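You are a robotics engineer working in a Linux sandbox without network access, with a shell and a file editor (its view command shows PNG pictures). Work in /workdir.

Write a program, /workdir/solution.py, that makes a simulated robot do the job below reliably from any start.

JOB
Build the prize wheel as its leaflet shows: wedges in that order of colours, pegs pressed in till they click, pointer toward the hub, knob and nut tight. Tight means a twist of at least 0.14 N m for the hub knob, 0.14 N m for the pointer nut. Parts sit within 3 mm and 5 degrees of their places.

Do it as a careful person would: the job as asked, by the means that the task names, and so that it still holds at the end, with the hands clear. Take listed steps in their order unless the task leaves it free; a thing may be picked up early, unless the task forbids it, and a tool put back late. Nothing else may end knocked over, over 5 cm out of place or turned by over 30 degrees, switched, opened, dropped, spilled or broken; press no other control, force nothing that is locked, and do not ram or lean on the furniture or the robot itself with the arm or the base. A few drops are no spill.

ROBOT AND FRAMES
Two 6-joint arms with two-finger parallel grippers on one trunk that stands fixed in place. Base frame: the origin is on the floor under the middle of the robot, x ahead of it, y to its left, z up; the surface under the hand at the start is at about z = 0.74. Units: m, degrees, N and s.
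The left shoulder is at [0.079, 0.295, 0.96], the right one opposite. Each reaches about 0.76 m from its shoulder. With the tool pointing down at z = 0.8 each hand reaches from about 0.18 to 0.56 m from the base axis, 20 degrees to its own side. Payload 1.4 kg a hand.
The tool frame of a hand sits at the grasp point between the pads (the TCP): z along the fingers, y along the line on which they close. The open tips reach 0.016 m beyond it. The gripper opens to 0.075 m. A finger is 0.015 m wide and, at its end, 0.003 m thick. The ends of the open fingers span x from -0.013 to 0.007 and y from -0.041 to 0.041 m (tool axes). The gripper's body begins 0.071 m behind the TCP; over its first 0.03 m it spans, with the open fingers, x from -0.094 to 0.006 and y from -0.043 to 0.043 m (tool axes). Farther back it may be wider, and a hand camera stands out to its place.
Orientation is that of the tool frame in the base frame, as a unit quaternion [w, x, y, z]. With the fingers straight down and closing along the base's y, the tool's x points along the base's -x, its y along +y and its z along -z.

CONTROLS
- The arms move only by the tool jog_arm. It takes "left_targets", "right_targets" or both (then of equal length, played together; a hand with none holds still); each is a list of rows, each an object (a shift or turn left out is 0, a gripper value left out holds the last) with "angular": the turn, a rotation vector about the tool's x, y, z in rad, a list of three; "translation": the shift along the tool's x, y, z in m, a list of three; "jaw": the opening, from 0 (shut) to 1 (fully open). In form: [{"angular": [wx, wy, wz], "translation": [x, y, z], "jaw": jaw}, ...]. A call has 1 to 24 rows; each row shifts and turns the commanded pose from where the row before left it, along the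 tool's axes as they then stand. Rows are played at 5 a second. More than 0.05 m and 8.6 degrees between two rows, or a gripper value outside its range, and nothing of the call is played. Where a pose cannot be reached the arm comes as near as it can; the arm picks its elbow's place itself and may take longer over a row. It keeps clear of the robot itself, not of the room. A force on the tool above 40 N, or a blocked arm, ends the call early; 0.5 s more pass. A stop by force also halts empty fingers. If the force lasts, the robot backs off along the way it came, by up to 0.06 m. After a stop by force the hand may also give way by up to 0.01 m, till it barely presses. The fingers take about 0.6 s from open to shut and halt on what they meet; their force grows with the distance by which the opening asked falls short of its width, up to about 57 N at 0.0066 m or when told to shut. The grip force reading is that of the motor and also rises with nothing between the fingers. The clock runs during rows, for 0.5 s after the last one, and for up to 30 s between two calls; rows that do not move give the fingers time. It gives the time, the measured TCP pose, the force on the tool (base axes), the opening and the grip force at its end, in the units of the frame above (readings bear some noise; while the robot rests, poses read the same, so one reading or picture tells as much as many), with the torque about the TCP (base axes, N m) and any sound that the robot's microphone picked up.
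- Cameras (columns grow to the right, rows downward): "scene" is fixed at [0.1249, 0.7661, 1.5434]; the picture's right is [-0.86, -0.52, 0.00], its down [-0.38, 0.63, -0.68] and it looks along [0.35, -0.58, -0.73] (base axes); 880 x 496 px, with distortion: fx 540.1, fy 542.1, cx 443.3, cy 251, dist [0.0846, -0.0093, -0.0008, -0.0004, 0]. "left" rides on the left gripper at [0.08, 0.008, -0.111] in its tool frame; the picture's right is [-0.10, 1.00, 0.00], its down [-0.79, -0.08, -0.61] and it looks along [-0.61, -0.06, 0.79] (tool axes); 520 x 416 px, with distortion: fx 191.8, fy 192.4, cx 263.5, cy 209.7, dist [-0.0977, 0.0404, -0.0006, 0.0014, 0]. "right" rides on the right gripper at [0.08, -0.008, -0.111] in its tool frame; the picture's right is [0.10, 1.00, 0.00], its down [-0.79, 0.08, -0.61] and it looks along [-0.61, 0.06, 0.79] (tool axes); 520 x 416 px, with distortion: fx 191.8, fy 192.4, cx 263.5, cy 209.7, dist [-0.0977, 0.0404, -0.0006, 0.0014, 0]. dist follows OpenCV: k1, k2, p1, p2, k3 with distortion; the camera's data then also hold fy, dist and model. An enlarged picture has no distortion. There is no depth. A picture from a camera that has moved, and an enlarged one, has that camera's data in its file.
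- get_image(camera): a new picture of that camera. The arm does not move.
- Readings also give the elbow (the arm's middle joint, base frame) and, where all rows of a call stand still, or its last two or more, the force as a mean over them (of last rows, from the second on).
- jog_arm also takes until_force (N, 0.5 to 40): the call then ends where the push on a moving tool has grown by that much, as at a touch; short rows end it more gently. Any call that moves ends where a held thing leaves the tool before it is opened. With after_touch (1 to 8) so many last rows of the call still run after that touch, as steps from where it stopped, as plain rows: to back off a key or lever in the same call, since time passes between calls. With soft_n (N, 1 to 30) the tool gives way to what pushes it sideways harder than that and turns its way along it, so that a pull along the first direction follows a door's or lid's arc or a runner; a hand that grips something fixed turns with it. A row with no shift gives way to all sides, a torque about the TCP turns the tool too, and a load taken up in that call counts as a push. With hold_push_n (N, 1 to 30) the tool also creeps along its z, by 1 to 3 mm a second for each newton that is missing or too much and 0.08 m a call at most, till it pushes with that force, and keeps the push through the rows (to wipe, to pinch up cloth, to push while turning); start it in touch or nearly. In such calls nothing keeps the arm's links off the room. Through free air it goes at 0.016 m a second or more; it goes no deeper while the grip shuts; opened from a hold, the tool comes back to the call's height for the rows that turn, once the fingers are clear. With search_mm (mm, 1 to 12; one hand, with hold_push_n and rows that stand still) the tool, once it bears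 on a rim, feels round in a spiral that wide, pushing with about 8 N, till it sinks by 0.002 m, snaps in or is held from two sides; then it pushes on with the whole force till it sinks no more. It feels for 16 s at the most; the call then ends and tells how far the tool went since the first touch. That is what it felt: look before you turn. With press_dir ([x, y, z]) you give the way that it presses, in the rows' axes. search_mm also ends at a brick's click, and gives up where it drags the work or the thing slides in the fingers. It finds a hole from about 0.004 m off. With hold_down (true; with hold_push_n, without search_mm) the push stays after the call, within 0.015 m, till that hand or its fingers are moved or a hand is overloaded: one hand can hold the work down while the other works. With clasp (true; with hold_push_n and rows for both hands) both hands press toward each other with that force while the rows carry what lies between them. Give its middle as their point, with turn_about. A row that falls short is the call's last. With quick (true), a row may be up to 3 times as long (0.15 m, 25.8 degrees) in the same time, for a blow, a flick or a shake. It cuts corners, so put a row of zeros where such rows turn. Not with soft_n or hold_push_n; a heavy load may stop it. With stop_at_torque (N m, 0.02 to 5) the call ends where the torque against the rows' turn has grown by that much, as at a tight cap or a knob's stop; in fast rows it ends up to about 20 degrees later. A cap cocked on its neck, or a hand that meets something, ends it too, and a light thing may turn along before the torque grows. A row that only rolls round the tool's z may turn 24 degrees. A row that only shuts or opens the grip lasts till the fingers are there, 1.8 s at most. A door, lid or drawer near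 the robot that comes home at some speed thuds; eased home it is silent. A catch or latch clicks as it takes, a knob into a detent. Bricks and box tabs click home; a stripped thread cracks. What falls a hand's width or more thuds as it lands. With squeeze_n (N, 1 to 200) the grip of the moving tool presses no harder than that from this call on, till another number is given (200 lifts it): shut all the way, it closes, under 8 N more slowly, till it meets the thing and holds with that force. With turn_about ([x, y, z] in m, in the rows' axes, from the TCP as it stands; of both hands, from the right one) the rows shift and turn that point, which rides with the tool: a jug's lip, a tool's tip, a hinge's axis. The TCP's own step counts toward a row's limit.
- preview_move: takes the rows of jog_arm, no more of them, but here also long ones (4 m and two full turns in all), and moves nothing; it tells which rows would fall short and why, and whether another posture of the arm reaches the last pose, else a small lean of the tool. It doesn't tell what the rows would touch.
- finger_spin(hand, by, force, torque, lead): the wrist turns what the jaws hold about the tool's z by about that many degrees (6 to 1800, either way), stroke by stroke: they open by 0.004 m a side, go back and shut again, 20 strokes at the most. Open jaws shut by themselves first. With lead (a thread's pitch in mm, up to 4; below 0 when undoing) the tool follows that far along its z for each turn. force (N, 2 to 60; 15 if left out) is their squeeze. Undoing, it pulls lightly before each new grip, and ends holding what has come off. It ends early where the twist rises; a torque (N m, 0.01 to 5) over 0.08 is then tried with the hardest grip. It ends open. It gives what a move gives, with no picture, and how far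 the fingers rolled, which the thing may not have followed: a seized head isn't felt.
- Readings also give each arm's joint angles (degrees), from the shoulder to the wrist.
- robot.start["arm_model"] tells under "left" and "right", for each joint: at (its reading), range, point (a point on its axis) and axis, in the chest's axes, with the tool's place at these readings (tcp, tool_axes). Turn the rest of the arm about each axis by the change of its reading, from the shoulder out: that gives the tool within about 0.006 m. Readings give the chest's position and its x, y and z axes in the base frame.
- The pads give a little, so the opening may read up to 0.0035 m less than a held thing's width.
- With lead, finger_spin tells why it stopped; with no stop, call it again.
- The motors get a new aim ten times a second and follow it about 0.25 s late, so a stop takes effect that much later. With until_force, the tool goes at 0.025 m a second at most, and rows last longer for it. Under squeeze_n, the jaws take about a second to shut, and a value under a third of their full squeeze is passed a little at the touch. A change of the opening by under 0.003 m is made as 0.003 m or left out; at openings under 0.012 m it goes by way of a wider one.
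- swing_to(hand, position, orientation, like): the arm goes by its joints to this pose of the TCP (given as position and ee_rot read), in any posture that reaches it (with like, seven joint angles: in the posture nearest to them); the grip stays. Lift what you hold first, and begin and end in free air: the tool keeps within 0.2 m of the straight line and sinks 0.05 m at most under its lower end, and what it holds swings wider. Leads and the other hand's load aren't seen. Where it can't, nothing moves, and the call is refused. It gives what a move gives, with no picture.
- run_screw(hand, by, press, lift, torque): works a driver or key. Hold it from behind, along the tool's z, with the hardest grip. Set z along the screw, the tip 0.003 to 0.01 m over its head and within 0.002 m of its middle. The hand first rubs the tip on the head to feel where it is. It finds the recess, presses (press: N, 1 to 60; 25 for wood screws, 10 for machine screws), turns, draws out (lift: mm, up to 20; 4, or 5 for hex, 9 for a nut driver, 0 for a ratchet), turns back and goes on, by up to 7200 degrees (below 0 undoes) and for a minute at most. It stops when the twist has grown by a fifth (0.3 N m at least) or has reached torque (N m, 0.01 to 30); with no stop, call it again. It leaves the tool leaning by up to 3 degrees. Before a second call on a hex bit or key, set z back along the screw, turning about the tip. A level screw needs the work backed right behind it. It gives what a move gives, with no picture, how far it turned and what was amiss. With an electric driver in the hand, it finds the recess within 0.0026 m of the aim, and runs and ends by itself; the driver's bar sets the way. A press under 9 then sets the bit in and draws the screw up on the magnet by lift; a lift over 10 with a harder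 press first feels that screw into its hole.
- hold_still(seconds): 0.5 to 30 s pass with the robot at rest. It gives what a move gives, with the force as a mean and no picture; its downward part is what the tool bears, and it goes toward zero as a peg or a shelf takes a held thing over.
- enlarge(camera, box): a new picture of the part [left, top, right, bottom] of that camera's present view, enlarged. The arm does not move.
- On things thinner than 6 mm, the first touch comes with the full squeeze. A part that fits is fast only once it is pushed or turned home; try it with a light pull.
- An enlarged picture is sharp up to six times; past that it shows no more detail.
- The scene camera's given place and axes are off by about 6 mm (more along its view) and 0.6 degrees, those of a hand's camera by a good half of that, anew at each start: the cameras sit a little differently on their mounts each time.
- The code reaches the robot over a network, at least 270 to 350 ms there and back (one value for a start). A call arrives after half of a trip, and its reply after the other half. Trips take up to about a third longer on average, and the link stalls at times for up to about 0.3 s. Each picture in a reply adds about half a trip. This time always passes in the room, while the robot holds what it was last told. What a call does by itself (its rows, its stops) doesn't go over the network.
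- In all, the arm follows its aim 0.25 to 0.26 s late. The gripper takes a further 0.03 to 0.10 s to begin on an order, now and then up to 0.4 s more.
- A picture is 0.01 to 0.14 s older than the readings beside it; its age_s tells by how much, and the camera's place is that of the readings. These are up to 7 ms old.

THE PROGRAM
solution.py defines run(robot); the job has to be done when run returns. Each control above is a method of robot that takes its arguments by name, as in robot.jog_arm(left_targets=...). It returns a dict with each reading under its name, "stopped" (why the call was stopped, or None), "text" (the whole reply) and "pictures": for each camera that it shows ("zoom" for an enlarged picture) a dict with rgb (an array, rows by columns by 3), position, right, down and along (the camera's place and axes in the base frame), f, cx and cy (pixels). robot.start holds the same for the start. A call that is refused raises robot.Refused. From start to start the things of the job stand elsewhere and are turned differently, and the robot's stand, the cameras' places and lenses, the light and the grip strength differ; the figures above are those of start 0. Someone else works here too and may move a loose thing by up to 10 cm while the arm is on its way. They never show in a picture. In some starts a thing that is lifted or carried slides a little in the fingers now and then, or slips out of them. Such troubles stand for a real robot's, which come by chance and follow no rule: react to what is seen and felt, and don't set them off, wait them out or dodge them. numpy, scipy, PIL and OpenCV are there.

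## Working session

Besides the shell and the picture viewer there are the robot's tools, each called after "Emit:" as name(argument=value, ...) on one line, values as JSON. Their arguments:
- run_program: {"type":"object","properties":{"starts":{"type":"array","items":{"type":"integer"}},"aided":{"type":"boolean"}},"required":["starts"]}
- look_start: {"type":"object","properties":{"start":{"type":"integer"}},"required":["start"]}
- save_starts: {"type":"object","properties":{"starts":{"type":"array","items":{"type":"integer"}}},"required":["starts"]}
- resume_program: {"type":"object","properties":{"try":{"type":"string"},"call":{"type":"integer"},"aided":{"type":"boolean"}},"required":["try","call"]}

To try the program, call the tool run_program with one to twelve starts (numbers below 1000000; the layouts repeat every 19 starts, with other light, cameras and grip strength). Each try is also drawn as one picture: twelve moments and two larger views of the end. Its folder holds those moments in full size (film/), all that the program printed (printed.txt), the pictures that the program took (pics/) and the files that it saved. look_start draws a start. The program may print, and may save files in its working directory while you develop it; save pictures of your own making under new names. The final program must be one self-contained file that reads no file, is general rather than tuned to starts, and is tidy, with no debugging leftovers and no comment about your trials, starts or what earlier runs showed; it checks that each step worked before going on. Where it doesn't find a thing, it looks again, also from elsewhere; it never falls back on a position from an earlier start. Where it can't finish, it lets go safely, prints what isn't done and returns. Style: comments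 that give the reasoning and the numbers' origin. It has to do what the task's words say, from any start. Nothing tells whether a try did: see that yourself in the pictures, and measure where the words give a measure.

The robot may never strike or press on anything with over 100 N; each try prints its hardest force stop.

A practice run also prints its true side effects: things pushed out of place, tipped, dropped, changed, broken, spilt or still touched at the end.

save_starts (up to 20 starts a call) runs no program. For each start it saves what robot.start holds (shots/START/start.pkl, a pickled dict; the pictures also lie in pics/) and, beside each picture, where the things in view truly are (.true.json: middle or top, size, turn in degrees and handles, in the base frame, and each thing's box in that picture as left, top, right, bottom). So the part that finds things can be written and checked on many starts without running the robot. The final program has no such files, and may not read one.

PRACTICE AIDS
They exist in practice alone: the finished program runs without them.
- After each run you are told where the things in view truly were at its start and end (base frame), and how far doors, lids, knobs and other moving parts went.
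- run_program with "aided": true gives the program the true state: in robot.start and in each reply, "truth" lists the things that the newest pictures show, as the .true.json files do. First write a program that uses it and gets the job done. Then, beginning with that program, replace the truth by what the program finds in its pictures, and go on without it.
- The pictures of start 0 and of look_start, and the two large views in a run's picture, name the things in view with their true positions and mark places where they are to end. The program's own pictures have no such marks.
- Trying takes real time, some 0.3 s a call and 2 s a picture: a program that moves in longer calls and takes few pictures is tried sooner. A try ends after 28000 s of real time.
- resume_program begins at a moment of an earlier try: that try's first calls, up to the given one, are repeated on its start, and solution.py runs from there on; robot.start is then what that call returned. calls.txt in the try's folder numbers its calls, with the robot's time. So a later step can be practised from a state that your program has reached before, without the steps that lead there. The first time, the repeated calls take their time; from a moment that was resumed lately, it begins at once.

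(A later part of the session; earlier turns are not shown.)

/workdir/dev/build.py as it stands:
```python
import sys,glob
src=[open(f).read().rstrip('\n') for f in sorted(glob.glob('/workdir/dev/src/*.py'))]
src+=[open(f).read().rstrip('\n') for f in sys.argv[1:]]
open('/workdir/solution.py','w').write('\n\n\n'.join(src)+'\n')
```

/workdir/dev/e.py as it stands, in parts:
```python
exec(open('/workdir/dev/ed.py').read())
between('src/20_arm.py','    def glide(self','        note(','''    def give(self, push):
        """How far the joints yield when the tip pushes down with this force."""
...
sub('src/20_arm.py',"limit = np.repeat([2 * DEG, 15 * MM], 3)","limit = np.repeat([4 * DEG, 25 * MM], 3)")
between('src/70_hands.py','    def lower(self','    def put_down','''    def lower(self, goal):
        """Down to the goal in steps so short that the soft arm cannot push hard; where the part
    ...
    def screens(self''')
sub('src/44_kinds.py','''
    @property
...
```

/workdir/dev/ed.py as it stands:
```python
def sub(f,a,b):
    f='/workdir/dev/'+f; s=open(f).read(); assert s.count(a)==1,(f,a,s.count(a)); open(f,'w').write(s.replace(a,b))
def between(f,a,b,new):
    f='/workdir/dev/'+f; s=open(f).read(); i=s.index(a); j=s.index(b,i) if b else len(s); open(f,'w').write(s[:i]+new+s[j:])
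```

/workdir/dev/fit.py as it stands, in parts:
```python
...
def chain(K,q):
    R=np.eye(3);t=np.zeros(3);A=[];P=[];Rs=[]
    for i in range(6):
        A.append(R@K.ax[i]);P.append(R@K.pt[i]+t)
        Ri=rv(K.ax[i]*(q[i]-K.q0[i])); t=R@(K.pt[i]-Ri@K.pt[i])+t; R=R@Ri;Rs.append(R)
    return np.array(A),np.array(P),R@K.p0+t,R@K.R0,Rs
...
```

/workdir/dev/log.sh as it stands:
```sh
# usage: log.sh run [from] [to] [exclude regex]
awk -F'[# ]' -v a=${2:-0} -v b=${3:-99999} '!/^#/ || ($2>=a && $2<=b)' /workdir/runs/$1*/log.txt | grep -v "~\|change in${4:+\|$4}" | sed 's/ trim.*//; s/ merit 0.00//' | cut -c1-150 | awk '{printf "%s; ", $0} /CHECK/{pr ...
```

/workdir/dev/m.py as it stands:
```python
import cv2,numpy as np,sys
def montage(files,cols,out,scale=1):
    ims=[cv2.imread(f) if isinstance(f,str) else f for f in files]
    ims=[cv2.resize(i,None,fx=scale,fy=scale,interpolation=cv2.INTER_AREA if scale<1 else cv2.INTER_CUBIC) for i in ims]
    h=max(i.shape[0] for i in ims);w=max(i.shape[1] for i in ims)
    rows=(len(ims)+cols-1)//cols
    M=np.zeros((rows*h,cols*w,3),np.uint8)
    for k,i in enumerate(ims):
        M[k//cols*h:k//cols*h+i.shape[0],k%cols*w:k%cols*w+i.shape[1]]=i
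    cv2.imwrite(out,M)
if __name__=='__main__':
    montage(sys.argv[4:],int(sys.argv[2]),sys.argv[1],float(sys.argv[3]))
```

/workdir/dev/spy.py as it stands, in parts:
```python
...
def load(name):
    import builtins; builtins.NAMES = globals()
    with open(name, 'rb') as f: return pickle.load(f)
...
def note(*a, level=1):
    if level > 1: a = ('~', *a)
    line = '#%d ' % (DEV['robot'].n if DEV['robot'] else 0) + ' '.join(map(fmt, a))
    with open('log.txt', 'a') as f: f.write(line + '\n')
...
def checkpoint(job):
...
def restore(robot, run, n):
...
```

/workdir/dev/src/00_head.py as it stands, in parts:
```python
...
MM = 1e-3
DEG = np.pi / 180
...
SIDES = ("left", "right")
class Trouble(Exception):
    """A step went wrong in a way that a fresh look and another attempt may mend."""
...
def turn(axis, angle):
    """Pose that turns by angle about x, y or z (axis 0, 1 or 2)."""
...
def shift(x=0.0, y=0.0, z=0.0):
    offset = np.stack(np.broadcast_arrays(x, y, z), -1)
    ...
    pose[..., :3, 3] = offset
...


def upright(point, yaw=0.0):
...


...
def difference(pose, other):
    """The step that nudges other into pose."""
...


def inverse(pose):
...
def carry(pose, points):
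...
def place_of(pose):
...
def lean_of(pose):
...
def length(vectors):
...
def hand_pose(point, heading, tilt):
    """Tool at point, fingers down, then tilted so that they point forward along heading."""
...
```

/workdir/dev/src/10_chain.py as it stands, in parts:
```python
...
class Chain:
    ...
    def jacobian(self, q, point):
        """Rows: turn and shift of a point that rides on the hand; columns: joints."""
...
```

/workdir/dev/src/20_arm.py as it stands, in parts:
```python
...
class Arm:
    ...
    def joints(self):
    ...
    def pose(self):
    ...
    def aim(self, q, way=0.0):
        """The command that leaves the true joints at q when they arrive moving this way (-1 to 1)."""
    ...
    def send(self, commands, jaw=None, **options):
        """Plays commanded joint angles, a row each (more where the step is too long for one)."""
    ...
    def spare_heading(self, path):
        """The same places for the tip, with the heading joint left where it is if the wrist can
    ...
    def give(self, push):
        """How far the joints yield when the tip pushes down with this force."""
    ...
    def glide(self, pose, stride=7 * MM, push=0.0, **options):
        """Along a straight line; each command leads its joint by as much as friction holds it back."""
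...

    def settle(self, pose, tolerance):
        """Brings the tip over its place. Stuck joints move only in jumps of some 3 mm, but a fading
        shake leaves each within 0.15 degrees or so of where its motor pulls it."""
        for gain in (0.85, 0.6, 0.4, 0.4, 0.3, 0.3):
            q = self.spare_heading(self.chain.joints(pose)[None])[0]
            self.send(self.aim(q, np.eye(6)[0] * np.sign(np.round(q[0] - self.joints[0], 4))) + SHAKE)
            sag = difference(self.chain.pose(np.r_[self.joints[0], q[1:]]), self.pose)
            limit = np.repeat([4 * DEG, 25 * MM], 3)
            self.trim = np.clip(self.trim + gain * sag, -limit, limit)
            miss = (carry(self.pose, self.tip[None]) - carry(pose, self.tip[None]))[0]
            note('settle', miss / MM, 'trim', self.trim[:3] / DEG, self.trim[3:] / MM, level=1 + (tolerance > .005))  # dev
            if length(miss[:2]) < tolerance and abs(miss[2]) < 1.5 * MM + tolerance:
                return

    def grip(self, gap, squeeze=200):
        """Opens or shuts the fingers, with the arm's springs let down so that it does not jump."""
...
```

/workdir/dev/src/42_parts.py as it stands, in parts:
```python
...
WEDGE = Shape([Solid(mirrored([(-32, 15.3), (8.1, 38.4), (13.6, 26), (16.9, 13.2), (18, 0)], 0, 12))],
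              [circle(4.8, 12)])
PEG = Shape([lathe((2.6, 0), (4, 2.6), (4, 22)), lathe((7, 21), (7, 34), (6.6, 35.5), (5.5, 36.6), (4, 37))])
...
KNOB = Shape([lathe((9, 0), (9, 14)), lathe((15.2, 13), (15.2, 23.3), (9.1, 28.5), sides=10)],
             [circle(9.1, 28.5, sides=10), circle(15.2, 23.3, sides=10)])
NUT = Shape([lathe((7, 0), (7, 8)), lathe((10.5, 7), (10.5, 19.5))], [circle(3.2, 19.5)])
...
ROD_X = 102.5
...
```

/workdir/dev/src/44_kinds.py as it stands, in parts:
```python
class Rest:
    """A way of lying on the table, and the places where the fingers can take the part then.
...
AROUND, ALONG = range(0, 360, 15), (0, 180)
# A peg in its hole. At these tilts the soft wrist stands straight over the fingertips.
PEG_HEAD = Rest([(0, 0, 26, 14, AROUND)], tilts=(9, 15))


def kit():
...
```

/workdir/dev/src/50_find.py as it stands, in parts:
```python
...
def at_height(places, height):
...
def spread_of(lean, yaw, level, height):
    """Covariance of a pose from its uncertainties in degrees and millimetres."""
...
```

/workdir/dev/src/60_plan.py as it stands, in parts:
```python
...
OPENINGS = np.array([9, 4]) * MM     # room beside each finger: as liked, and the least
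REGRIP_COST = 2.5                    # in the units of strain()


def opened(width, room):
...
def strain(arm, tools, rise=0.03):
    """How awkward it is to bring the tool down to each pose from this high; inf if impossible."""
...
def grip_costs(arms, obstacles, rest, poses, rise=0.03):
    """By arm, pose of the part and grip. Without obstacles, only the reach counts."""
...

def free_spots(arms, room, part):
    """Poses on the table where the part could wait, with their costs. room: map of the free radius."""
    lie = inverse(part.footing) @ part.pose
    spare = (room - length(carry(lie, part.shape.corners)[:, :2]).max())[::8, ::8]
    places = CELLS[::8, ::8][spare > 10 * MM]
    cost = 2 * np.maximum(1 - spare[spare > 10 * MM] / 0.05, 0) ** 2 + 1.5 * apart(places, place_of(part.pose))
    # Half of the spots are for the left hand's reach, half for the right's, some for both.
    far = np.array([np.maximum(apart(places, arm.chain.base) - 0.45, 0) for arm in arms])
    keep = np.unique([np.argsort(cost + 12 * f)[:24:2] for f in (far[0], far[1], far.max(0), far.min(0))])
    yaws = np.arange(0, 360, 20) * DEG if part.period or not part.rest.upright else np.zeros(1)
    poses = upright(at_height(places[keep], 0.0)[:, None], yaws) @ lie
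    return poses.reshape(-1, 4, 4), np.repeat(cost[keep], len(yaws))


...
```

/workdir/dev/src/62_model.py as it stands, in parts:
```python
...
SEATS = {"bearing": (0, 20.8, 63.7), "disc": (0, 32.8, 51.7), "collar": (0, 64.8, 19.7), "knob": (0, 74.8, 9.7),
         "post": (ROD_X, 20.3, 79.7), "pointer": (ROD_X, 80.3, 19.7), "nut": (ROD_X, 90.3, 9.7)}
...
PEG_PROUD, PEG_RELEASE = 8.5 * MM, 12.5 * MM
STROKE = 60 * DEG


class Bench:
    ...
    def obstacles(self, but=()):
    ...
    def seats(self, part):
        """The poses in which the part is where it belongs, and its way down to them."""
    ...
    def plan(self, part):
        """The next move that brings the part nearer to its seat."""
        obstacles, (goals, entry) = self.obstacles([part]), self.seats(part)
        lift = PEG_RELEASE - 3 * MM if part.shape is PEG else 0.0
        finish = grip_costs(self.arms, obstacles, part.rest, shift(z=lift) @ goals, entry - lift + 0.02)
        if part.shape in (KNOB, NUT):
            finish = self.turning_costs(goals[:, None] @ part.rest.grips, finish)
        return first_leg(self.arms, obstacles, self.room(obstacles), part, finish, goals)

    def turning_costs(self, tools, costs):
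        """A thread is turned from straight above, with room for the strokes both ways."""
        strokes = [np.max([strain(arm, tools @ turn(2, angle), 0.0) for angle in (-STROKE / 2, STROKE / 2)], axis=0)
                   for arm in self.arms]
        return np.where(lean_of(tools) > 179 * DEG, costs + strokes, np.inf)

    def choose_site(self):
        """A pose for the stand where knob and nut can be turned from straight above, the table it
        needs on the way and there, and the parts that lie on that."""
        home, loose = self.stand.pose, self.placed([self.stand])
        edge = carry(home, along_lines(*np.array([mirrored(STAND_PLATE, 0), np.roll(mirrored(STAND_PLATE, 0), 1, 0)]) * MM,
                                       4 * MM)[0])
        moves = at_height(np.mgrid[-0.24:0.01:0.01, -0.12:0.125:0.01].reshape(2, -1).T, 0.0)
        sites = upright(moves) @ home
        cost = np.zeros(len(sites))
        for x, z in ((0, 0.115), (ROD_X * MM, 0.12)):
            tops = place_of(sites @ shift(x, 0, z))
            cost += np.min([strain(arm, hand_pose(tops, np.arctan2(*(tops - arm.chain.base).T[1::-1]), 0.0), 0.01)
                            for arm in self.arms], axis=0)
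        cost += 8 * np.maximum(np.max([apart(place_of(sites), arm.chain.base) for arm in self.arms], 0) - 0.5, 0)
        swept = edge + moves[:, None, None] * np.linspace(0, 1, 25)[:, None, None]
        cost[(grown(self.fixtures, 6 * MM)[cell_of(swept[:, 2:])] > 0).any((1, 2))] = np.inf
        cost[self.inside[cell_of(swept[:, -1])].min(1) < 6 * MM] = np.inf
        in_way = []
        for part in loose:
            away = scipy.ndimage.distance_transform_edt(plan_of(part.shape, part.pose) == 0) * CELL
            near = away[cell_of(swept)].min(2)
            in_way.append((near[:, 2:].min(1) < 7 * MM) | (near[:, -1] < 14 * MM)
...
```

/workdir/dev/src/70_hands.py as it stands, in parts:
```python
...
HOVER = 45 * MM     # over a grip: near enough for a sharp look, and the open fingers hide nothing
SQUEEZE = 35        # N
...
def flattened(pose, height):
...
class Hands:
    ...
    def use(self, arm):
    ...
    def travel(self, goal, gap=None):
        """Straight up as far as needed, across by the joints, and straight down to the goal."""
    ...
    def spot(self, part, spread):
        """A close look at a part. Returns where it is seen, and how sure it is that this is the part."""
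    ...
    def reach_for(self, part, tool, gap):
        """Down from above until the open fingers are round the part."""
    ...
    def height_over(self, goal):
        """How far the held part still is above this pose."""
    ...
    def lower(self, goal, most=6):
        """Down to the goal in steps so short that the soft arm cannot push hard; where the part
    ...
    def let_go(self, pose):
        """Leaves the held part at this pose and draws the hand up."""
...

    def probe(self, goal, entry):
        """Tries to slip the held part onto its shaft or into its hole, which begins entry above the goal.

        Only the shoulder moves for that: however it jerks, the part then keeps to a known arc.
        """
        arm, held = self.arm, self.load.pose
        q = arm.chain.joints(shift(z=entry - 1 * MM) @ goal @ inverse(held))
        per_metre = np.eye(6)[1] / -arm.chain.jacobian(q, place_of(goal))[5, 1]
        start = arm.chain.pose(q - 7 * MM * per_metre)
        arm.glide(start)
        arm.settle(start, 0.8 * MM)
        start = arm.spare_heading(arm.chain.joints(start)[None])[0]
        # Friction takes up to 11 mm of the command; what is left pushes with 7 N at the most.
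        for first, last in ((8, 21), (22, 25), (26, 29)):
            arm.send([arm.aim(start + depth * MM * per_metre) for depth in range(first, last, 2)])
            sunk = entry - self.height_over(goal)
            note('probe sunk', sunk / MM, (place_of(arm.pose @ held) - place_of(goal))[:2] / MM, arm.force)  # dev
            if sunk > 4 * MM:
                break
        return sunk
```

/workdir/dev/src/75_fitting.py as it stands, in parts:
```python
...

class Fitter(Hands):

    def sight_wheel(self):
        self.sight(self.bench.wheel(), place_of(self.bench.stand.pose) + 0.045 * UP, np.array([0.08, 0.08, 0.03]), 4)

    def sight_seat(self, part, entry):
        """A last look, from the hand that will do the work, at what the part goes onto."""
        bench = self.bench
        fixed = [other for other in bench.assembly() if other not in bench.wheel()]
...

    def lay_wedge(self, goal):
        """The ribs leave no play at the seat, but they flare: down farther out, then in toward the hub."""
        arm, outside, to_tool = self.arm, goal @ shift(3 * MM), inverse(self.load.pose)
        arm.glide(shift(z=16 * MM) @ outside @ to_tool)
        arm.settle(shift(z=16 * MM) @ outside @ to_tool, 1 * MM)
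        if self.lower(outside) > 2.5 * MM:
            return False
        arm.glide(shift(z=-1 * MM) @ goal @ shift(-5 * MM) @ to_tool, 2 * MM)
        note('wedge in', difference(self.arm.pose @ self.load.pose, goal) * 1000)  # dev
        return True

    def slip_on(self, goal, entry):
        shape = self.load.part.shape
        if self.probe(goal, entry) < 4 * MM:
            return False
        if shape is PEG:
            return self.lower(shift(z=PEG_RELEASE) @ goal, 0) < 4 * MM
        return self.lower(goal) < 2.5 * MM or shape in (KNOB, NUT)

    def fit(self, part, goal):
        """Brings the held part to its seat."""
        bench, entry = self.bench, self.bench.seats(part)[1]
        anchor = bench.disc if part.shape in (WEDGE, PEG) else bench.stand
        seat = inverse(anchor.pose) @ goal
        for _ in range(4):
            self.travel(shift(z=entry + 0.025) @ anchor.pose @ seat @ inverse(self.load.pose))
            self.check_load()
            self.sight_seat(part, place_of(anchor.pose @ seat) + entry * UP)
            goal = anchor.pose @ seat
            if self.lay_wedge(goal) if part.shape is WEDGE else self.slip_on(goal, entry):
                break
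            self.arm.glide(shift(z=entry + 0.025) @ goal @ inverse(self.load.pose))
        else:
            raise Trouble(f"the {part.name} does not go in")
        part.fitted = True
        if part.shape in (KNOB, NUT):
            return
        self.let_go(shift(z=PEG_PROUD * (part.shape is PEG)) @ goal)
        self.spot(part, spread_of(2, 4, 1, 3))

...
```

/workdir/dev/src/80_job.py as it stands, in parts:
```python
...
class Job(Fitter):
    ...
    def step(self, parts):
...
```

```bash
cd /workdir; R=$(ls runs | tail -1); echo $R; bash dev/log.sh $R 0 9999 "reach\|gap [0-9.]* of\|SPIN\|settle"; grep SPIN runs/$R/log.txt | cut -c1-700
```

```text
031_start1
#375 spot knob q 0.86 merit 0.85 [0.2 0.1 -11.8] [0.9 1.0 -1.3]; held knob q 0.82 [-0.0 0.1 -0.6] [1.3 1.3 -0.3]; sight disc q 0.62 [0.0 0.0 -0.0] [-0.3 -0.1 -0.0]; probe sunk 2.31 [0.9 0.5] [2.0 1.5 3.7]; probe sunk 2.72 [0.8 0.5] [2.6 2.5 3.3]; probe sunk 3.57 [0.9 0.5] [-5.4 -3.5 4.5]; knob over seat 6.13; CHECKPOINT; 
#391 HEARD/STOP None the arm has no room for the strokes; spot knob q 0.21 merit 0.11 [-3.4 2.6 21.3] [2.9 4.2 2.8]; seen over seat [-1.8 -3.9 -17.7]; T disc(491,-92,49 y94 t0) wedge(487,-37,51 y94 t0) wedge(442,-68,51 y154 t0) wedge(445,-123,51 y-146 t0) wedge(494,-148,51 y-84 t0) wedge(540,-11; HEARD/STOP None the grip shut on nothing; spot knob q 0.46 merit 0.22 [0.8 -0.8 22.2] [0.8 -2.7 7.0]; seen over seat [-9.1 -26.7 -24.9]; HEARD/STOP None the jaws are shut, and hold nothing; spot knob q 0.47 merit 0.22 [0.7 -0.8 22.3] [0.6 -2.7 7.0]; seen over seat [-9.3 -26.6 -25.0]; HEARD/STOP None the jaws are shut, and hold nothing; spot knob q 0.42 merit 0.20 [0.7 -1.1 21.9] [1.0 -2.5 7.4]; seen over seat [-8.9 -26.4 -24.6]; END; 
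#391 SPIN {'by': 360, 'force': 15, 'torque': 0.2, 'lead': 1.5} [4.9 1.6 169.4] [-1.7 -5.5 -26.8] gap 26.90 [-4.0 4.0 2.0] 870.80 ['fingers rolled: 173.0', 'strokes: 5', 'stopped: the arm has no room for the strokes']
#393 SPIN {'by': 720, 'force': 15, 'torque': 0.2, 'lead': 1.5} [-2.3 0.8 -0.7] [-4.8 -14.8 -11.6] gap 0.20 [0.0 0.0 1.0] 897.00 ['fingers rolled: 1.0', 'strokes: 1', 'stopped: the grip shut on nothing']
#395 SPIN {'by': 1800, 'force': 15, 'torque': 0.2, 'lead': 1.5} [0.0 0.0 0.0] [0.0 0.0 0.0] gap 0.20 [2.0 3.0 1.0] 899.90 ['fingers rolled: 0.0', 'strokes: 0', 'stopped: the jaws are shut, and hold nothing']
#397 SPIN {'by': 1800, 'force': 15, 'torque': 0.2, 'lead': 1.5} [0.0 -0.0 0.0] [0.0 0.0 0.0] gap 0.20 [-1.0 7.0 -1.0] 902.80 ['fingers rolled: 0.0', 'strokes: 0', 'stopped: the jaws are shut, and hold nothing']
```

```bash
cd /workdir
cat > /tmp/e4.py <<'EOF'
exec(open('/workdir/dev/ed.py').read())
sub('src/20_arm.py', '''    def settle(self, pose, tolerance):''', '''    def follow(self, poses, push=0.0):
        """Through tool poses a row apart, on a curve along which joints may change their direction."""
        path = self.chain.joints(poses)
        way = np.clip(np.gradient(path, axis=0) / (0.08 * DEG), -1, 1)
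        self.send([self.aim(q + self.give(push), w) for q, w in zip(path, way)])

    def settle(self, pose, tolerance):''')
EOF
python /tmp/e4.py
cat > dev/x6.py <<'EOF'
def main(robot):
    job = restore(robot, '031_start1', 390); P = job.bench.parts; B = job.bench; arm = job.arm
    knob = P['knob']; goal = B.seats(knob)[0][0]
    axis = upright(at_height(place_of(arm.pose @ job.load.pose), 0.0)); tip = arm.tip
    mid = inverse(axis) @ arm.pose
    def tools(a, b, z):
        return shift(z=z) @ axis @ turn(2, -np.linspace(a, b, int(abs(b - a) / 7.5) + 1) * DEG) @ mid
    def where(name, t):
        note(name, 'miss', (carry(arm.pose, tip[None]) - carry(t, tip[None]))[0] / MM, difference(arm.pose, t)[:3] / DEG, 'gap', arm.gap / MM, 'F', arm.force, 'Mz %.0f' % (arm.moment[2] * 1000))
    def pull():
        z = arm.pose[2, 3]; t = arm.pose; arm.glide(shift(z=.008) @ t, 3 * MM); note('pull rise', (arm.pose[2, 3] - z) / MM); arm.glide(t, 3 * MM, 2); where('back', t)
    note('joints', arm.joints / DEG)
    pull()
    arm.follow(tools(0, -45, 0), 2); where('undo', tools(0, -45, 0)[-1])
    arm.follow(tools(-45, 45, 0), 2); where('first', tools(0, 45, 0)[-1])
    pull()
    for k in range(22):
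        arm.grip(.029 + .014)
        t = tools(45, -45, -.002); arm.follow(t); where('open', t[-1])
        if k % 2 == 0:
            knob.pose = flattened(goal, goal[2, 3] + .004); job.load, load = None, job.load
            p, m = job.spot(knob, spread_of(1, 20, 1, 3)); note('seen over seat', (place_of(p) - place_of(goal)) / MM); knob.pose = None; job.load = load
        arm.grip(0.0, 8)
        t = tools(-45, 45, -.002); arm.follow(t, 1); where('turned', t[-1])
        if abs(arm.moment[2]) > .17: break
    checkpoint(job)
EOF
python dev/build.py dev/spy.py dev/x6.py; ls runs/031_start1/ck
```

```text
390.pkl
```

Emit:
resume_program(try="031_start1", call=390, aided=true)

```text
start 1: the program ran to its end; ended at 1075 s after 105 calls; force stops 0; side effects: pw knob is still touched; picture: runs/032_start1/film.png
truly, at the start (base frame, m): wheel stand middle [0.54, -0.081, 0.79], turned -90.0 degrees; thrust bearing middle [0.303, 0.042, 0.746], turned 5.0 degrees; wheel disc middle [0.596, 0.203, 0.756], turned 154.0 degrees; prize wedge middle [0.563, -0.271, 0.746], turned 106.0 degrees; prize wedge middle [0.349, -0.373, 0.746], turned 12.0 degrees; prize wedge middle [0.439, -0.36, 0.746], turned 18.0 degrees; prize wedge middle [0.34, -0.266, 0.746], turned -167.0 degrees; prize wedge middle [0.536, -0.399, 0.746], turned -113.0 degrees; prize wedge middle [0.429, -0.255, 0.746], turned -175.0 degrees; hub collar middle [0.355, -0.189, 0.745], turned 147.0 degrees; pointer post middle [0.388, -0.066, 0.77], turned 37.0 degrees; pointer middle [0.429, 0.139, 0.745], turned -164.0 degrees; wheel peg middle [0.327, -0.04, 0.747], turned 144.0 degrees; wheel peg middle [0.557, 0.063, 0.747], turned 164.0 degrees; wheel peg middle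 [0.414, 0.249, 0.747], turned 85.0 degrees; wheel peg middle [0.4, -0.167, 0.747], turned 159.0 degrees
truly, at the end (base frame, m): wheel stand middle [0.52, -0.104, 0.79], turned -53.0 degrees; wheel disc middle [0.504, -0.084, 0.789], turned 154.0 degrees; prize wedge middle [0.454, -0.059, 0.791], turned 154.0 degrees; prize wedge middle [0.459, -0.114, 0.791], turned -146.0 degrees; prize wedge middle [0.508, -0.138, 0.791], turned -86.0 degrees; prize wedge middle [0.554, -0.107, 0.791], turned -26.0 degrees; prize wedge middle [0.549, -0.053, 0.791], turned 34.0 degrees; prize wedge middle [0.501, -0.027, 0.791], turned 94.0 degrees; hub collar middle [0.504, -0.084, 0.81], turned -48.0 degrees; pointer post middle [0.388, -0.066, 0.77], turned 37.0 degrees; pointer middle [0.429, 0.139, 0.745], turned -164.0 degrees; wheel peg middle [0.327, -0.04, 0.747], turned 144.0 degrees; wheel peg middle [0.557, 0.063, 0.747], turned 164.0 degrees; wheel peg middle [0.414, 0.249, 0.747], turned 85.0 degrees; wheel peg middle [0.509, -0.328, 0.747], turned 7.0 degrees; wheel peg middle [0.37, 0.315, 0.747], turned 160.0 degrees
```

```bash
cd /workdir; R=$(ls runs | tail -1); echo $R; grep -v "~" runs/$R/log.txt | cut -c1-140 | sed 's/ merit.*//' | head -70
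```

```text
032_start1
#390 joints [30.5 57.3 50.0 73.8 -0.9 -63.8]
#391 pull rise 8.36
#392 back miss [1.3 2.2 1.9] [0.7 -0.3 -0.0] gap 28.70 F [-1.7 -1.9 2.5] Mz -10
#393 T stand(508,-120,50 y-55 t0) disc(493,-99,49 y151 t0) wedge(444,-72,51 y151 t0) wedge(446,-127,51 y-149 t0) wedge(494,-153,51 y-89 t0) 
#393 undo miss [0.7 -4.6 0.6] [-0.0 -0.2 -3.2] gap 28.70 F [1.7 0.1 -2.4] Mz -350
#394 first miss [2.0 -5.2 1.2] [-0.4 0.1 0.2] gap 28.70 F [-1.4 -0.7 -0.7] Mz 80
#395 T stand(524,-110,50 y-56 t0) disc(509,-88,49 y152 t0) wedge(461,-61,51 y152 t0) wedge(463,-117,51 y-148 t0) wedge(511,-142,51 y-88 t0) 
#395 pull rise 0.94
#396 back miss [16.5 10.0 -0.3] [2.6 -3.5 -0.0] gap 28.70 F [-7.0 -2.7 -3.5] Mz -40
#398 open miss [19.1 -5.2 6.8] [-0.0 -3.5 -1.1] gap 42.90 F [9.0 5.0 -1.0] Mz -140
#399 spot knob q 0.15
#399 seen over seat [0.3 -2.0 -5.6]
#401 turned miss [13.0 -1.2 6.2] [0.0 -2.9 0.6] gap 29.40 F [-5.8 -4.2 -0.9] Mz 150
#403 T wedge(559,-111,51 y-27 t0)
#403 open miss [22.5 -11.9 7.6] [-0.8 -4.1 -1.9] gap 43.50 F [3.9 -0.6 -0.3] Mz -150
#405 T stand(522,-107,50 y-54 t0) wedge(458,-60,51 y153 t0) wedge(553,-56,51 y33 t0) wedge(506,-29,51 y93 t0) collar(507,-86,70 y0 t0)
#405 turned miss [7.0 -11.2 9.9] [-1.6 -1.5 -0.1] gap 0.00 F [-9.0 -7.2 1.5] Mz 50
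#407 open miss [20.7 -9.8 7.4] [-0.6 -3.8 -1.6] gap 43.50 F [6.4 3.3 -0.3] Mz -110
#408 spot knob q 0.11
#408 seen over seat [2.7 3.1 -2.4]
#410 turned miss [8.4 -11.4 9.9] [-1.5 -1.9 -0.2] gap 0.00 F [-7.6 -5.8 1.9] Mz 60
#412 T disc(507,-85,49 y153 t0) wedge(556,-110,51 y-27 t0)
#412 open miss [20.1 -7.8 6.5] [-0.5 -3.9 -1.0] gap 43.50 F [7.2 2.4 0.7] Mz -80
#414 T wedge(460,-115,51 y-146 t0) wedge(509,-139,51 y-86 t0)
#414 turned miss [9.3 -10.5 10.2] [-1.7 -2.1 -0.1] gap 0.00 F [3.3 -0.7 4.4] Mz 60
#416 T wedge(503,-28,51 y94 t0)
#416 open miss [20.0 -9.6 6.4] [-0.6 -3.6 -1.2] gap 43.50 F [5.1 1.4 0.5] Mz -160
#417 spot knob q 0.10
#417 seen over seat [0.4 3.5 8.6]
#419 T wedge(455,-59,51 y154 t0) wedge(550,-54,51 y34 t0)
#419 turned miss [6.7 -10.2 9.5] [-1.5 -1.6 -0.1] gap 0.00 F [3.9 1.0 3.5] Mz 90
#421 open miss [18.5 -5.4 5.0] [-0.2 -3.4 -1.2] gap 42.90 F [6.5 3.8 -0.1] Mz -80
#423 turned miss [4.8 -2.5 6.7] [-0.4 -1.3 0.1] gap 26.80 F [1.6 1.5 3.0] Mz 90
#425 T collar(504,-84,70 y0 t0)
#425 open miss [18.7 -5.9 5.8] [-0.2 -3.7 -1.1] gap 42.90 F [9.3 4.5 0.8] Mz -120
#426 spot knob q 0.12
#426 seen over seat [-0.6 -2.5 -0.6]
#428 HEARD/STOP None stopped in row 9 (right hand): the held thing left the tool; the commanded pose is now the measured one
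#428 turned miss [9.1 -13.7 9.3] [-2.6 -1.3 31.0] gap 0.00 F [1.0 0.9 0.0] Mz -20
#430 open miss [13.6 -0.0 3.5] [0.6 -2.5 -0.3] gap 42.60 F [6.6 3.1 -0.1] Mz -80
#432 turned miss [11.1 4.2 5.2] [1.1 -2.3 0.9] gap 29.40 F [-7.8 -3.2 -0.1] Mz 80
#434 open miss [13.1 -0.4 2.6] [0.5 -2.3 -0.3] gap 43.50 F [2.9 1.9 -0.5] Mz -40
#435 spot knob q 0.11
#435 seen over seat [0.0 -1.8 -1.9]
#437 turned miss [9.6 4.0 2.8] [0.7 -2.1 0.9] gap 29.40 F [-7.4 -3.1 0.1] Mz 50
#439 open miss [12.7 0.3 2.7] [0.7 -2.3 -0.2] gap 43.50 F [8.8 5.5 0.7] Mz -40
#441 turned miss [8.7 3.2 2.6] [0.8 -2.0 1.0] gap 29.60 F [-1.8 -1.4 -0.7] Mz 70
#443 open miss [12.6 -0.3 2.3] [0.7 -2.2 -0.2] gap 42.70 F [0.6 0.4 -0.1] Mz -80
#444 spot knob q 0.16
#444 seen over seat [0.6 -1.4 -2.0]
#445 T stand(520,-104,50 y-53 t0)
#446 T disc(504,-84,49 y154 t0)
#446 turned miss [9.5 3.8 2.7] [1.0 -2.2 1.0] gap 29.40 F [-8.7 -4.8 0.6] Mz 0
#448 open miss [12.9 -0.6 2.6] [0.7 -2.1 -0.2] gap 43.50 F [8.4 4.7 -0.3] Mz -120
#450 turned miss [10.3 4.3 3.2] [1.0 -2.3 1.1] gap 29.30 F [8.2 3.4 3.4] Mz 40
#452 open miss [13.8 -1.3 2.3] [0.6 -2.5 -0.2] gap 43.50 F [9.6 6.5 -1.2] Mz -100
#453 spot knob q 0.12
#453 seen over seat [-0.6 -1.8 -3.5]
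#455 turned miss [9.0 3.9 1.7] [1.0 -2.0 1.0] gap 29.50 F [-8.1 -5.3 -0.4] Mz 80
#457 open miss [13.3 -0.5 2.1] [0.7 -2.3 -0.1] gap 43.50 F [6.1 3.2 0.0] Mz -60
#459 turned miss [9.1 3.7 1.9] [0.9 -2.0 0.9] gap 29.30 F [-8.7 -4.4 -0.4] Mz 90
#461 T wedge(554,-107,51 y-26 t0)
#461 open miss [12.9 -0.3 2.3] [0.6 -2.3 -0.3] gap 43.50 F [7.5 5.3 -0.3] Mz -100
#462 spot knob q 0.16
#462 seen over seat [0.3 -1.8 -2.2]
#464 turned miss [9.9 4.8 2.0] [1.1 -2.1 1.0] gap 29.40 F [-2.4 -1.7 0.8] Mz 40
#466 open miss [12.6 0.4 2.0] [0.6 -2.6 0.1] gap 43.50 F [6.8 4.4 0.5] Mz -60
#468 turned miss [9.7 4.4 1.6] [1.3 -2.1 0.9] gap 29.50 F [2.3 1.2 0.5] Mz 80
#470 open miss [12.9 0.3 1.5] [0.5 -2.4 -0.3] gap 43.50 F [5.4 3.2 0.3] Mz -60
#471 spot knob q 0.12
```

```bash
cd /workdir; cat > dev/t5.py <<'EOF'
exec(open('dev/lib.py').read())
job=restore(type('R',(),dict(start={},Refused=None))(), '030_start1', 372);B=job.bench;P=B.parts
a=job.arms[1];c=a.chain;print(c.limits/DEG,c.crook/DEG,c.upper,c.fore,c.wrist,a.flaws[:6]/DEG)
for r in (.38,.42,.46,.48,.50):
    print(r,[ (h,)+tuple(np.round((lambda q:np.r_[q[2]-c.crook,q[3],q[5]])(c.joints(hand_pose(np.r_[c.base[:2]+[r,0],.097],h*DEG,0)))/DEG).astype(int).tolist()) for h in (0,30,60,90,120)])
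EOF
python dev/t5.py
```

```text
[[-148.  -88.    2.  -88.  -88. -118.]
 [ 173.  118.  175.   88.   88.  118.]] 13.749300354614496 0.26402344592857657 0.2522585578330298 0.07391436170215353 [-0.74   0.578  0.312  1.352 -1.821 -0.72 ]
0.38 [(0, 69, 57, 0), (30, 71, 56, -27), (60, 77, 54, -55), (90, 84, 51, -84), (120, 91, 49, -114)]
0.42 [(0, 52, 64, 0), (30, 55, 63, -27), (60, 62, 60, -55), (90, 70, 57, -84), (120, 78, 53, -115)]
0.46 [(0, 27, 76, 0), (30, 32, 74, -28), (60, 42, 69, -56), (90, 53, 64, -85), (120, 63, 60, -115)]
0.48 [(0, 0, 89, 0), (30, 4, 88, -28), (60, 28, 76, -56), (90, 43, 69, -85), (120, 55, 63, -115)]
0.5 [(0, 0, 89, 0), (30, 0, 89, -28), (60, 0, 89, -56), (90, 29, 75, -85), (120, 44, 68, -116)]
```

```bash
cd /workdir; cat > /tmp/e5.py <<'EOF'
exec(open('/workdir/dev/ed.py').read())
between('src/62_model.py', '    def turning_costs(self', '    def choose_site(self):', '')
sub('src/62_model.py', '''        finish = grip_costs(self.arms, obstacles, part.rest, shift(z=lift) @ goals, entry - lift + 0.02)
        if part.shape in (KNOB, NUT):
            finish = self.turning_costs(goals[:, None] @ part.rest.grips, finish)
''', '''        costs = stroke_costs if part.shape in (KNOB, NUT) else grip_costs
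        finish = costs(self.arms, obstacles, part.rest, shift(z=lift) @ goals, entry - lift + 0.02)
''')
sub('src/62_model.py', 'STROKE = 60 * DEG\n', '')
sub('src/60_plan.py', 'def free_spots(', '''def stroke_costs(arms, obstacles, rest, poses, rise=0.03):
    """Like grip_costs, for turning the part clockwise from straight above. An elbow that is nearly
    straight would drag the stand about with the least error."""
    costs = [grip_costs(arms, obstacles, rest, poses @ step, rise) for step in STROKE[[0, 4, -1]]]
    tools = poses[:, None] @ rest.grips
    bend = np.array([arm.chain.joints(poses[:, None] @ STROKE[[0, -1], None, None] @ rest.grips)[..., 2].min(0)
                     - arm.chain.crook for arm in arms])
    stiff = 8 * np.maximum(1 - bend / (65 * DEG), 0) ** 2
    return np.where(lean_of(tools) > 179 * DEG, np.max(costs, axis=0) + stiff, np.inf)


def free_spots(''')
sub('src/60_plan.py', '''# in the units of strain()
''', '''# in the units of strain()
STROKE = turn(2, -np.linspace(0, 52, 9) * DEG)
''')
sub('src/62_model.py', '''        for x, z in ((0, 0.115), (ROD_X * MM, 0.12)):
            tops = place_of(sites @ shift(x, 0, z))
            cost += np.min([strain(arm, hand_pose(tops, np.arctan2(*(tops - arm.chain.base).T[1::-1]), 0.0), 0.01)
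                            for arm in self.arms], axis=0)
''', '''        for name in ("knob", "nut"):
            x, z, _ = np.array(SEATS[name]) * MM
            cost += stroke_costs(self.arms, None, TURNING, sites @ shift(x, 0, z)).min((0, 2))
''')
sub('src/44_kinds.py', '''tilts=(9, 15))
''', '''tilts=(9, 15))
TURNING = Rest([(0, 0, 10, 29, AROUND)], tilts=(0,))    # stands for knob and nut where only the reach counts
''')

between('src/70_hands.py', '    def probe(self, goal, entry):', None, '''    def shoulder_line(self, tool):
        """Joint angles at this pose, and the turn of the shoulder alone that lowers the load by a metre.

        However the shoulder jerks, the load then keeps to a known arc, and is not pushed aside.
        """
        q = self.arm.chain.joints(tool)
        return q, np.eye(6)[1] / -self.arm.chain.jacobian(q, place_of(tool @ self.load.pose))[5, 1]

    def probe(self, goal, entry, enough):
        """Tries to slip the held part onto its shaft or into its hole, which begins entry above the goal."""
        arm = self.arm
        q, per_metre = self.shoulder_line(shift(z=entry - 1 * MM) @ goal @ inverse(self.load.pose))
        start = arm.chain.pose(q - 7 * MM * per_metre)
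        arm.glide(start)
        arm.settle(start, 0.8 * MM)
        start = arm.spare_heading(arm.chain.joints(start)[None])[0]
        # Friction takes up to 11 mm of the command; what is left pushes with 7 N at the most.
        for first, last in ((8, 21), (22, 25), (26, 29)):
            arm.send([arm.aim(start + depth * MM * per_metre) for depth in range(first, last, 2)])
            sunk = entry - self.height_over(goal)
            note('probe sunk', sunk / MM, (place_of(arm.pose @ self.load.pose) - place_of(goal))[:2] / MM, arm.force)  # dev
            if sunk > 4 * MM:
                break
        return sunk > enough

    def comes_up(self):
        """Whether the held part follows a pull of some 3 N, which is half the weight of the stand."""
        arm, height = self.arm, self.arm.pose[2, 3]
        q, per_metre = self.shoulder_line(arm.pose)
        arm.send([arm.aim(q - rise * MM * per_metre) for rise in (0, 4, 7, 9, 11, 13, 13)])
        note('pull rise', (arm.pose[2, 3] - height) / MM, arm.force)  # dev
        return arm.pose[2, 3] - height > 3.5 * MM
''')
between('src/75_fitting.py', '    def slip_on(self', '    def fit(self', '''    def slip_on(self, goal, entry):
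        if not self.probe(goal, entry, 4 * MM):
            return False
        if self.load.part.shape is PEG:
            return self.lower(shift(z=PEG_RELEASE) @ goal, 0) < 4 * MM
        return self.lower(goal) < 2.5 * MM

    def start_thread(self, goal, entry):
        """Knob and nut sink only 2 mm before they meet the thread; after one stroke it holds them."""
        arm = self.arm
        if not self.probe(goal, entry, 1 * MM):
            return False
        arm.grip(0.0, CLUTCH * 1.5)
        arm.follow(shift(z=self.height_over(goal)) @ goal @ STROKE @ inverse(self.load.pose), 2)
        note('first stroke', (place_of(arm.pose @ self.load.pose) - place_of(goal)) / MM, arm.moment[2] * 1000)  # dev
        if self.comes_up():
            arm.grip(0.0, SQUEEZE)
            return False
        return True

''')
sub('src/75_fitting.py', '''            if self.lay_wedge(goal) if part.shape is WEDGE else self.slip_on(goal, entry):
                break
            self.arm.glide(shift(z=entry + 0.025) @ goal @ inverse(self.load.pose))
''', '''            if {WEDGE: self.lay_wedge, KNOB: self.start_thread, NUT: self.start_thread}.get(part.shape, self.slip_on)(goal, entry):
                break
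            self.arm.glide(shift(z=entry + 0.025 - self.height_over(goal)) @ self.arm.pose)
''')
sub('src/75_fitting.py', '''        if part.shape in (KNOB, NUT):
            return
        self.let_go(shift(z=PEG_PROUD * (part.shape is PEG)) @ goal)
''', '''        self.let_go(shift(z=self.height_over(goal) * (part.shape in (PEG, KNOB, NUT))) @ goal)
''')
sub('src/75_fitting.py', 'def lay_wedge(self, goal):', 'def lay_wedge(self, goal, entry):')
s=open('/workdir/dev/src/75_fitting.py').read().replace('shift(z=16 * MM) @ outside','shift(z=entry + 4 * MM) @ outside').replace('class Fitter','CLUTCH = 8    # N of squeeze: the fingers slip on knob or nut at about the twist that is wanted\n\n\nclass Fitter')
s+='''
    def screw(self, part):
        """Runs a knob or nut that has caught its thread down to its seat, and tightens it."""
        bench = self.bench
        seat = shift(z=3 * MM) @ bench.seats(part)[0][0]    # halfway down the thread
        costs = stroke_costs(self.arms, bench.obstacles([part]), part.rest, seat[None])[:, 0]
        side, grip = np.unravel_index(costs.argmin(), costs.shape)
        note('SCREW', part.name, SIDES[side], costs.min())  # dev
        if np.isinf(costs.min()):
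            raise Trouble(f"no hand can turn the {part.name}")
        self.use(self.arms[side])
        arm, hold, width = self.arm, part.rest.grips[grip], part.rest.widths[grip]
        gap = opened(width, 8 * MM)
        self.travel(shift(z=HOVER) @ seat @ hold, gap)
        self.sight_seat(part, place_of(seat))
        tools = shift(z=3 * MM) @ bench.seats(part)[0][0] @ STROKE @ hold
        self.reach_for(part, tools[0], gap)
        note('joints', arm.joints / DEG)  # dev
        for k in range(70):
            miss = place_of(arm.pose) - place_of(tools[0])
            arm.grip(0.0, CLUTCH)
            arm.follow(tools)
            note('stroke', k, miss / MM, (place_of(arm.pose) - place_of(tools[-1])) / MM, 'gap', arm.gap / MM, 'Mz %.0f' % (arm.moment[2] * 1000))  # dev
            if abs(arm.gap - width) > 4.5 * MM:
                raise Trouble(f"the fingers did not close on the {part.name}")
            if arm.moment[2] > 0.17:
                break
            arm.grip(gap)
            arm.follow(tools[::-1])
            if length(place_of(arm.pose) - place_of(tools[0])) > 3.5 * MM:
                arm.settle(tools[0], 1.5 * MM)
        return tools, gap
'''
open('/workdir/dev/src/75_fitting.py','w').write(s)
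EOF
python /tmp/e5.py
cat > dev/x6.py <<'EOF'
def main(robot):
    job = restore(robot, '030_start1', 372); P = job.bench.parts; B = job.bench; arm = job.arm
    knob = P['knob']; goal = B.seats(knob)[0][0]
    job.step([knob])
    tools, gap = job.screw(knob)
    arm.grip(gap); arm.follow(tools[::-1]); checkpoint(job)
    arm.grip(0.0); t = arm.pose; axis = upright(place_of(goal))
    for a in np.arange(0, 14, 1.):
        q = arm.chain.joints(axis @ turn(2, -a * DEG) @ inverse(axis) @ t)
        arm.send([arm.aim(q + arm.give(8), np.eye(6)[5] * np.sign(q[5] - arm.chain.joints(t)[5]))])
        note('twist', a, difference(arm.pose, t)[:3] / DEG, difference(arm.pose, t)[3:] / MM, arm.force, 'Mz %.0f' % (arm.moment[2] * 1000))
        if arm.moment[2] > .36: break
    arm.grip(gap); arm.glide(shift(z=HOVER) @ arm.pose); knob.pose = goal
    job.spot(knob, spread_of(1, 20, 1, 3)); job.sight_wheel(); checkpoint(job)
EOF
python dev/build.py dev/spy.py dev/x6.py
```

```text
(no output)
```

Emit:
resume_program(try="030_start1", call=372, aided=true)

```text
start 1: the program ran to its end; ended at 1868 s after 395 calls; force stops 0; side effects: pw knob is still touched; picture: runs/033_start1/film.png
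truly, at the start (base frame, m): wheel stand middle [0.54, -0.081, 0.79], turned -90.0 degrees; thrust bearing middle [0.303, 0.042, 0.746], turned 5.0 degrees; wheel disc middle [0.596, 0.203, 0.756], turned 154.0 degrees; prize wedge middle [0.563, -0.271, 0.746], turned 106.0 degrees; prize wedge middle [0.349, -0.373, 0.746], turned 12.0 degrees; prize wedge middle [0.439, -0.36, 0.746], turned 18.0 degrees; prize wedge middle [0.34, -0.266, 0.746], turned -167.0 degrees; prize wedge middle [0.536, -0.399, 0.746], turned -113.0 degrees; prize wedge middle [0.429, -0.255, 0.746], turned -175.0 degrees; hub collar middle [0.355, -0.189, 0.745], turned 147.0 degrees; pointer post middle [0.388, -0.066, 0.77], turned 37.0 degrees; pointer middle [0.429, 0.139, 0.745], turned -164.0 degrees; wheel peg middle [0.327, -0.04, 0.747], turned 144.0 degrees; wheel peg middle [0.557, 0.063, 0.747], turned 164.0 degrees; wheel peg middle [0.414, 0.249, 0.747], turned 85.0 degrees; wheel peg middle [0.4, -0.167, 0.747], turned 159.0 degrees
truly, at the end (base frame, m): wheel stand middle [0.492, -0.12, 0.79], turned -85.0 degrees; wheel disc middle [0.49, -0.094, 0.789], turned 123.0 degrees; prize wedge middle [0.46, -0.048, 0.791], turned 124.0 degrees; prize wedge middle [0.435, -0.097, 0.791], turned -177.0 degrees; prize wedge middle [0.465, -0.143, 0.791], turned -117.0 degrees; prize wedge middle [0.52, -0.14, 0.791], turned -57.0 degrees; prize wedge middle [0.544, -0.091, 0.791], turned 3.0 degrees; prize wedge middle [0.515, -0.045, 0.791], turned 64.0 degrees; hub collar middle [0.49, -0.094, 0.81], turned -79.0 degrees; pointer post middle [0.388, -0.066, 0.77], turned 37.0 degrees; pointer middle [0.429, 0.139, 0.745], turned -164.0 degrees; wheel peg middle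 [0.327, -0.04, 0.747], turned 144.0 degrees; wheel peg middle [0.557, 0.063, 0.747], turned 164.0 degrees; wheel peg middle [0.414, 0.249, 0.747], turned 85.0 degrees; wheel peg middle [0.509, -0.328, 0.747], turned 7.0 degrees; wheel peg middle [0.37, 0.315, 0.747], turned 160.0 degrees
failed
```

```bash
cd /workdir; R=$(ls runs | tail -1); echo $R; bash dev/log.sh $R 0 9999 "reach\|gap [0-9.]* of\|settle" | cut -c1-5000
```

```text
033_start1
#372 PLAN knob right cost 2.62 final True tilt 0.11; spot knob q 0.86 merit 0.85 [0.2 0.1 -11.8] [0.9 0.9 -1.4]; held knob q 0.83 [-0.1 0.2 -0.2] [0.7 1.0 -0.8]; sight disc q 0.66 [0.1 -0.1 -0.1] [-0.2 -0.1 -0.2]; probe sunk 3.06 [0.2 0.4] [-0.2 1.6 2.5]; probe sunk 3.51 [0.2 0.5] [-9.6 -4.6 1.4]; probe sunk 3.36 [0.4 0.6] [0.0 2.5 5.3]; first stroke [0.7 0.1 6.7] 100.00; pull rise 1.21 [0.7 0.4 -4.6]; spot knob q 0.73 merit 0.53 [0.5 0.1 -14.3] [0.7 0.1 -0.8]; CHECKPOINT; 
#397 SCREW knob right 2.66; sight disc q 0.66 [-0.0 -0.0 0.2] [-0.9 -0.7 -0.1]; joints [30.6 47.1 70.3 63.6 -1.6 -108.3]; stroke 0 [-0.5 -1.1 -2.4] [0.5 -1.0 -2.2] gap 29.30 Mz 70; stroke 1 [0.6 -1.4 -0.0] [0.4 -1.5 0.3] gap 29.40 Mz 90; stroke 2 [1.4 -1.5 0.9] [0.6 -2.5 0.7] gap 29.40 Mz 90; stroke 3 [0.8 -1.9 0.5] [1.1 -2.2 1.6] gap 29.40 Mz 70; stroke 4 [0.3 -2.2 -0.1] [0.9 -1.8 0.4] gap 29.50 Mz 100; stroke 5 [1.3 -3.2 1.0] [0.7 -4.7 1.6] gap 29.30 Mz 90; stroke 6 [2.1 -3.5 0.5] [0.2 -5.7 0.1] gap 29.40 Mz 30; stroke 7 [1.3 -4.3 1.0] [0.6 -6.6 1.1] gap 29.30 Mz 100; stroke 8 [0.4 -3.9 -2.3] [0.8 -5.3 -1.1] gap 29.40 Mz 110; stroke 9 [1.8 -4.8 -1.6] [1.2 -9.6 -1.3] gap 29.60 Mz 140; stroke 10 [2.5 -5.8 0.5] [0.3 -7.5 0.5] gap 29.60 Mz 100; stroke 11 [3.2 -5.0 -1.5] [-0.0 -8.7 -1.6] gap 29.40 Mz 110; stroke 12 [3.3 -5.1 0.8] [-0.1 -11.3 2.7] gap 29.10 Mz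 60; stroke 13 [2.1 -6.4 0.1] [-0.2 -10.3 0.1] gap 29.10 Mz 120; stroke 14 [2.2 -5.6 -0.6] [0.5 -7.7 -0.1] gap 29.30 Mz 80; stroke 15 [1.6 -6.2 0.3] [-0.0 -8.9 0.9] gap 29.40 Mz 50; stroke 16 [2.1 -5.2 -0.6] [0.7 -10.7 -0.2] gap 29.10 Mz 100; stroke 17 [2.8 -4.8 -0.0] [-0.1 -9.3 0.2] gap 29.30 Mz 110; stroke 18 [2.9 -5.4 3.3] [-0.1 -8.2 2.8] gap 29.50 Mz 40; stroke 19 [2.8 -6.9 -0.1] [-0.5 -10.5 0.1] gap 29.10 Mz 100; stroke 20 [2.5 -6.0 1.1] [0.1 -9.7 1.0] gap 29.10 Mz 80; stroke 21 [2.1 -5.4 -1.7] [-0.1 -8.5 -1.7] gap 29.50 Mz 80; stroke 22 [1.9 -4.9 -0.0] [-0.1 -7.9 -0.1] gap 29.40 Mz 90; stroke 23 [2.6 -5.6 -0.3] [-0.3 -8.8 0.8] gap 29.10 Mz 120; stroke 24 [3.4 -5.2 1.1] [-0.5 -10.9 2.3] gap 28.90 Mz 130; stroke 25 [2.8 -6.9 -1.6] [-0.6 -10.0 -0.5] gap 29.30 Mz 80; stroke 26 [1.8 -7.1 -0.0] [-0.5 -10.2 -0.1] gap 29.10 Mz 90; stroke 27 [3.1 -5.5 0.2] [-0.4 -11.2 0.3] gap 29.10 Mz 90; stroke 28 [3.2 -4.8 1.0] [-0.8 -10.1 0.6] gap 29.10 Mz 100; stroke 29 [1.6 -6.1 0.0] [-0.3 -9.0 0.4] gap 29.10 Mz 60; stroke 30 [1.5 -6.3 -1.2] [-0.4 -10.5 0.5] gap 29.00 Mz 90; stroke 31 [2.4 -6.6 -0.5] [-0.8 -10.9 -0.3] gap 29.10 Mz 70; stroke 32 [3.1 -7.5 0.1] [-0.8 -12.3 0.3] gap 29.10 Mz 90; stroke 33 [3.5 -8.0 -0.7] [-1.1 -13.3 -0.6] gap 29.10 Mz 140; stroke 34 [3.0 -8.2 0.1] [-1.2 -13.5 -0.5] gap 29.10 Mz 80; stroke 35 [3.5 -7.6 -0.9] [-1.0 -12.9 -0.0] gap 29.10 Mz 80; stroke 36 [4.7 -7.1 1.5] [-1.7 -22.6 6.2] gap 0.00 Mz 70; Traceback (most recent call last):;   File "solution.py", line 2018, in run;     try: main(robot);   File "solution.py", line 2027, in main;     tools, gap = job.screw(knob);   File "solution.py", line 1835, in screw;     raise Trouble(f"the fingers did not close on the {part.name}"); <run_path>.Trouble: the fingers did not close on the knob; ; END; 
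```

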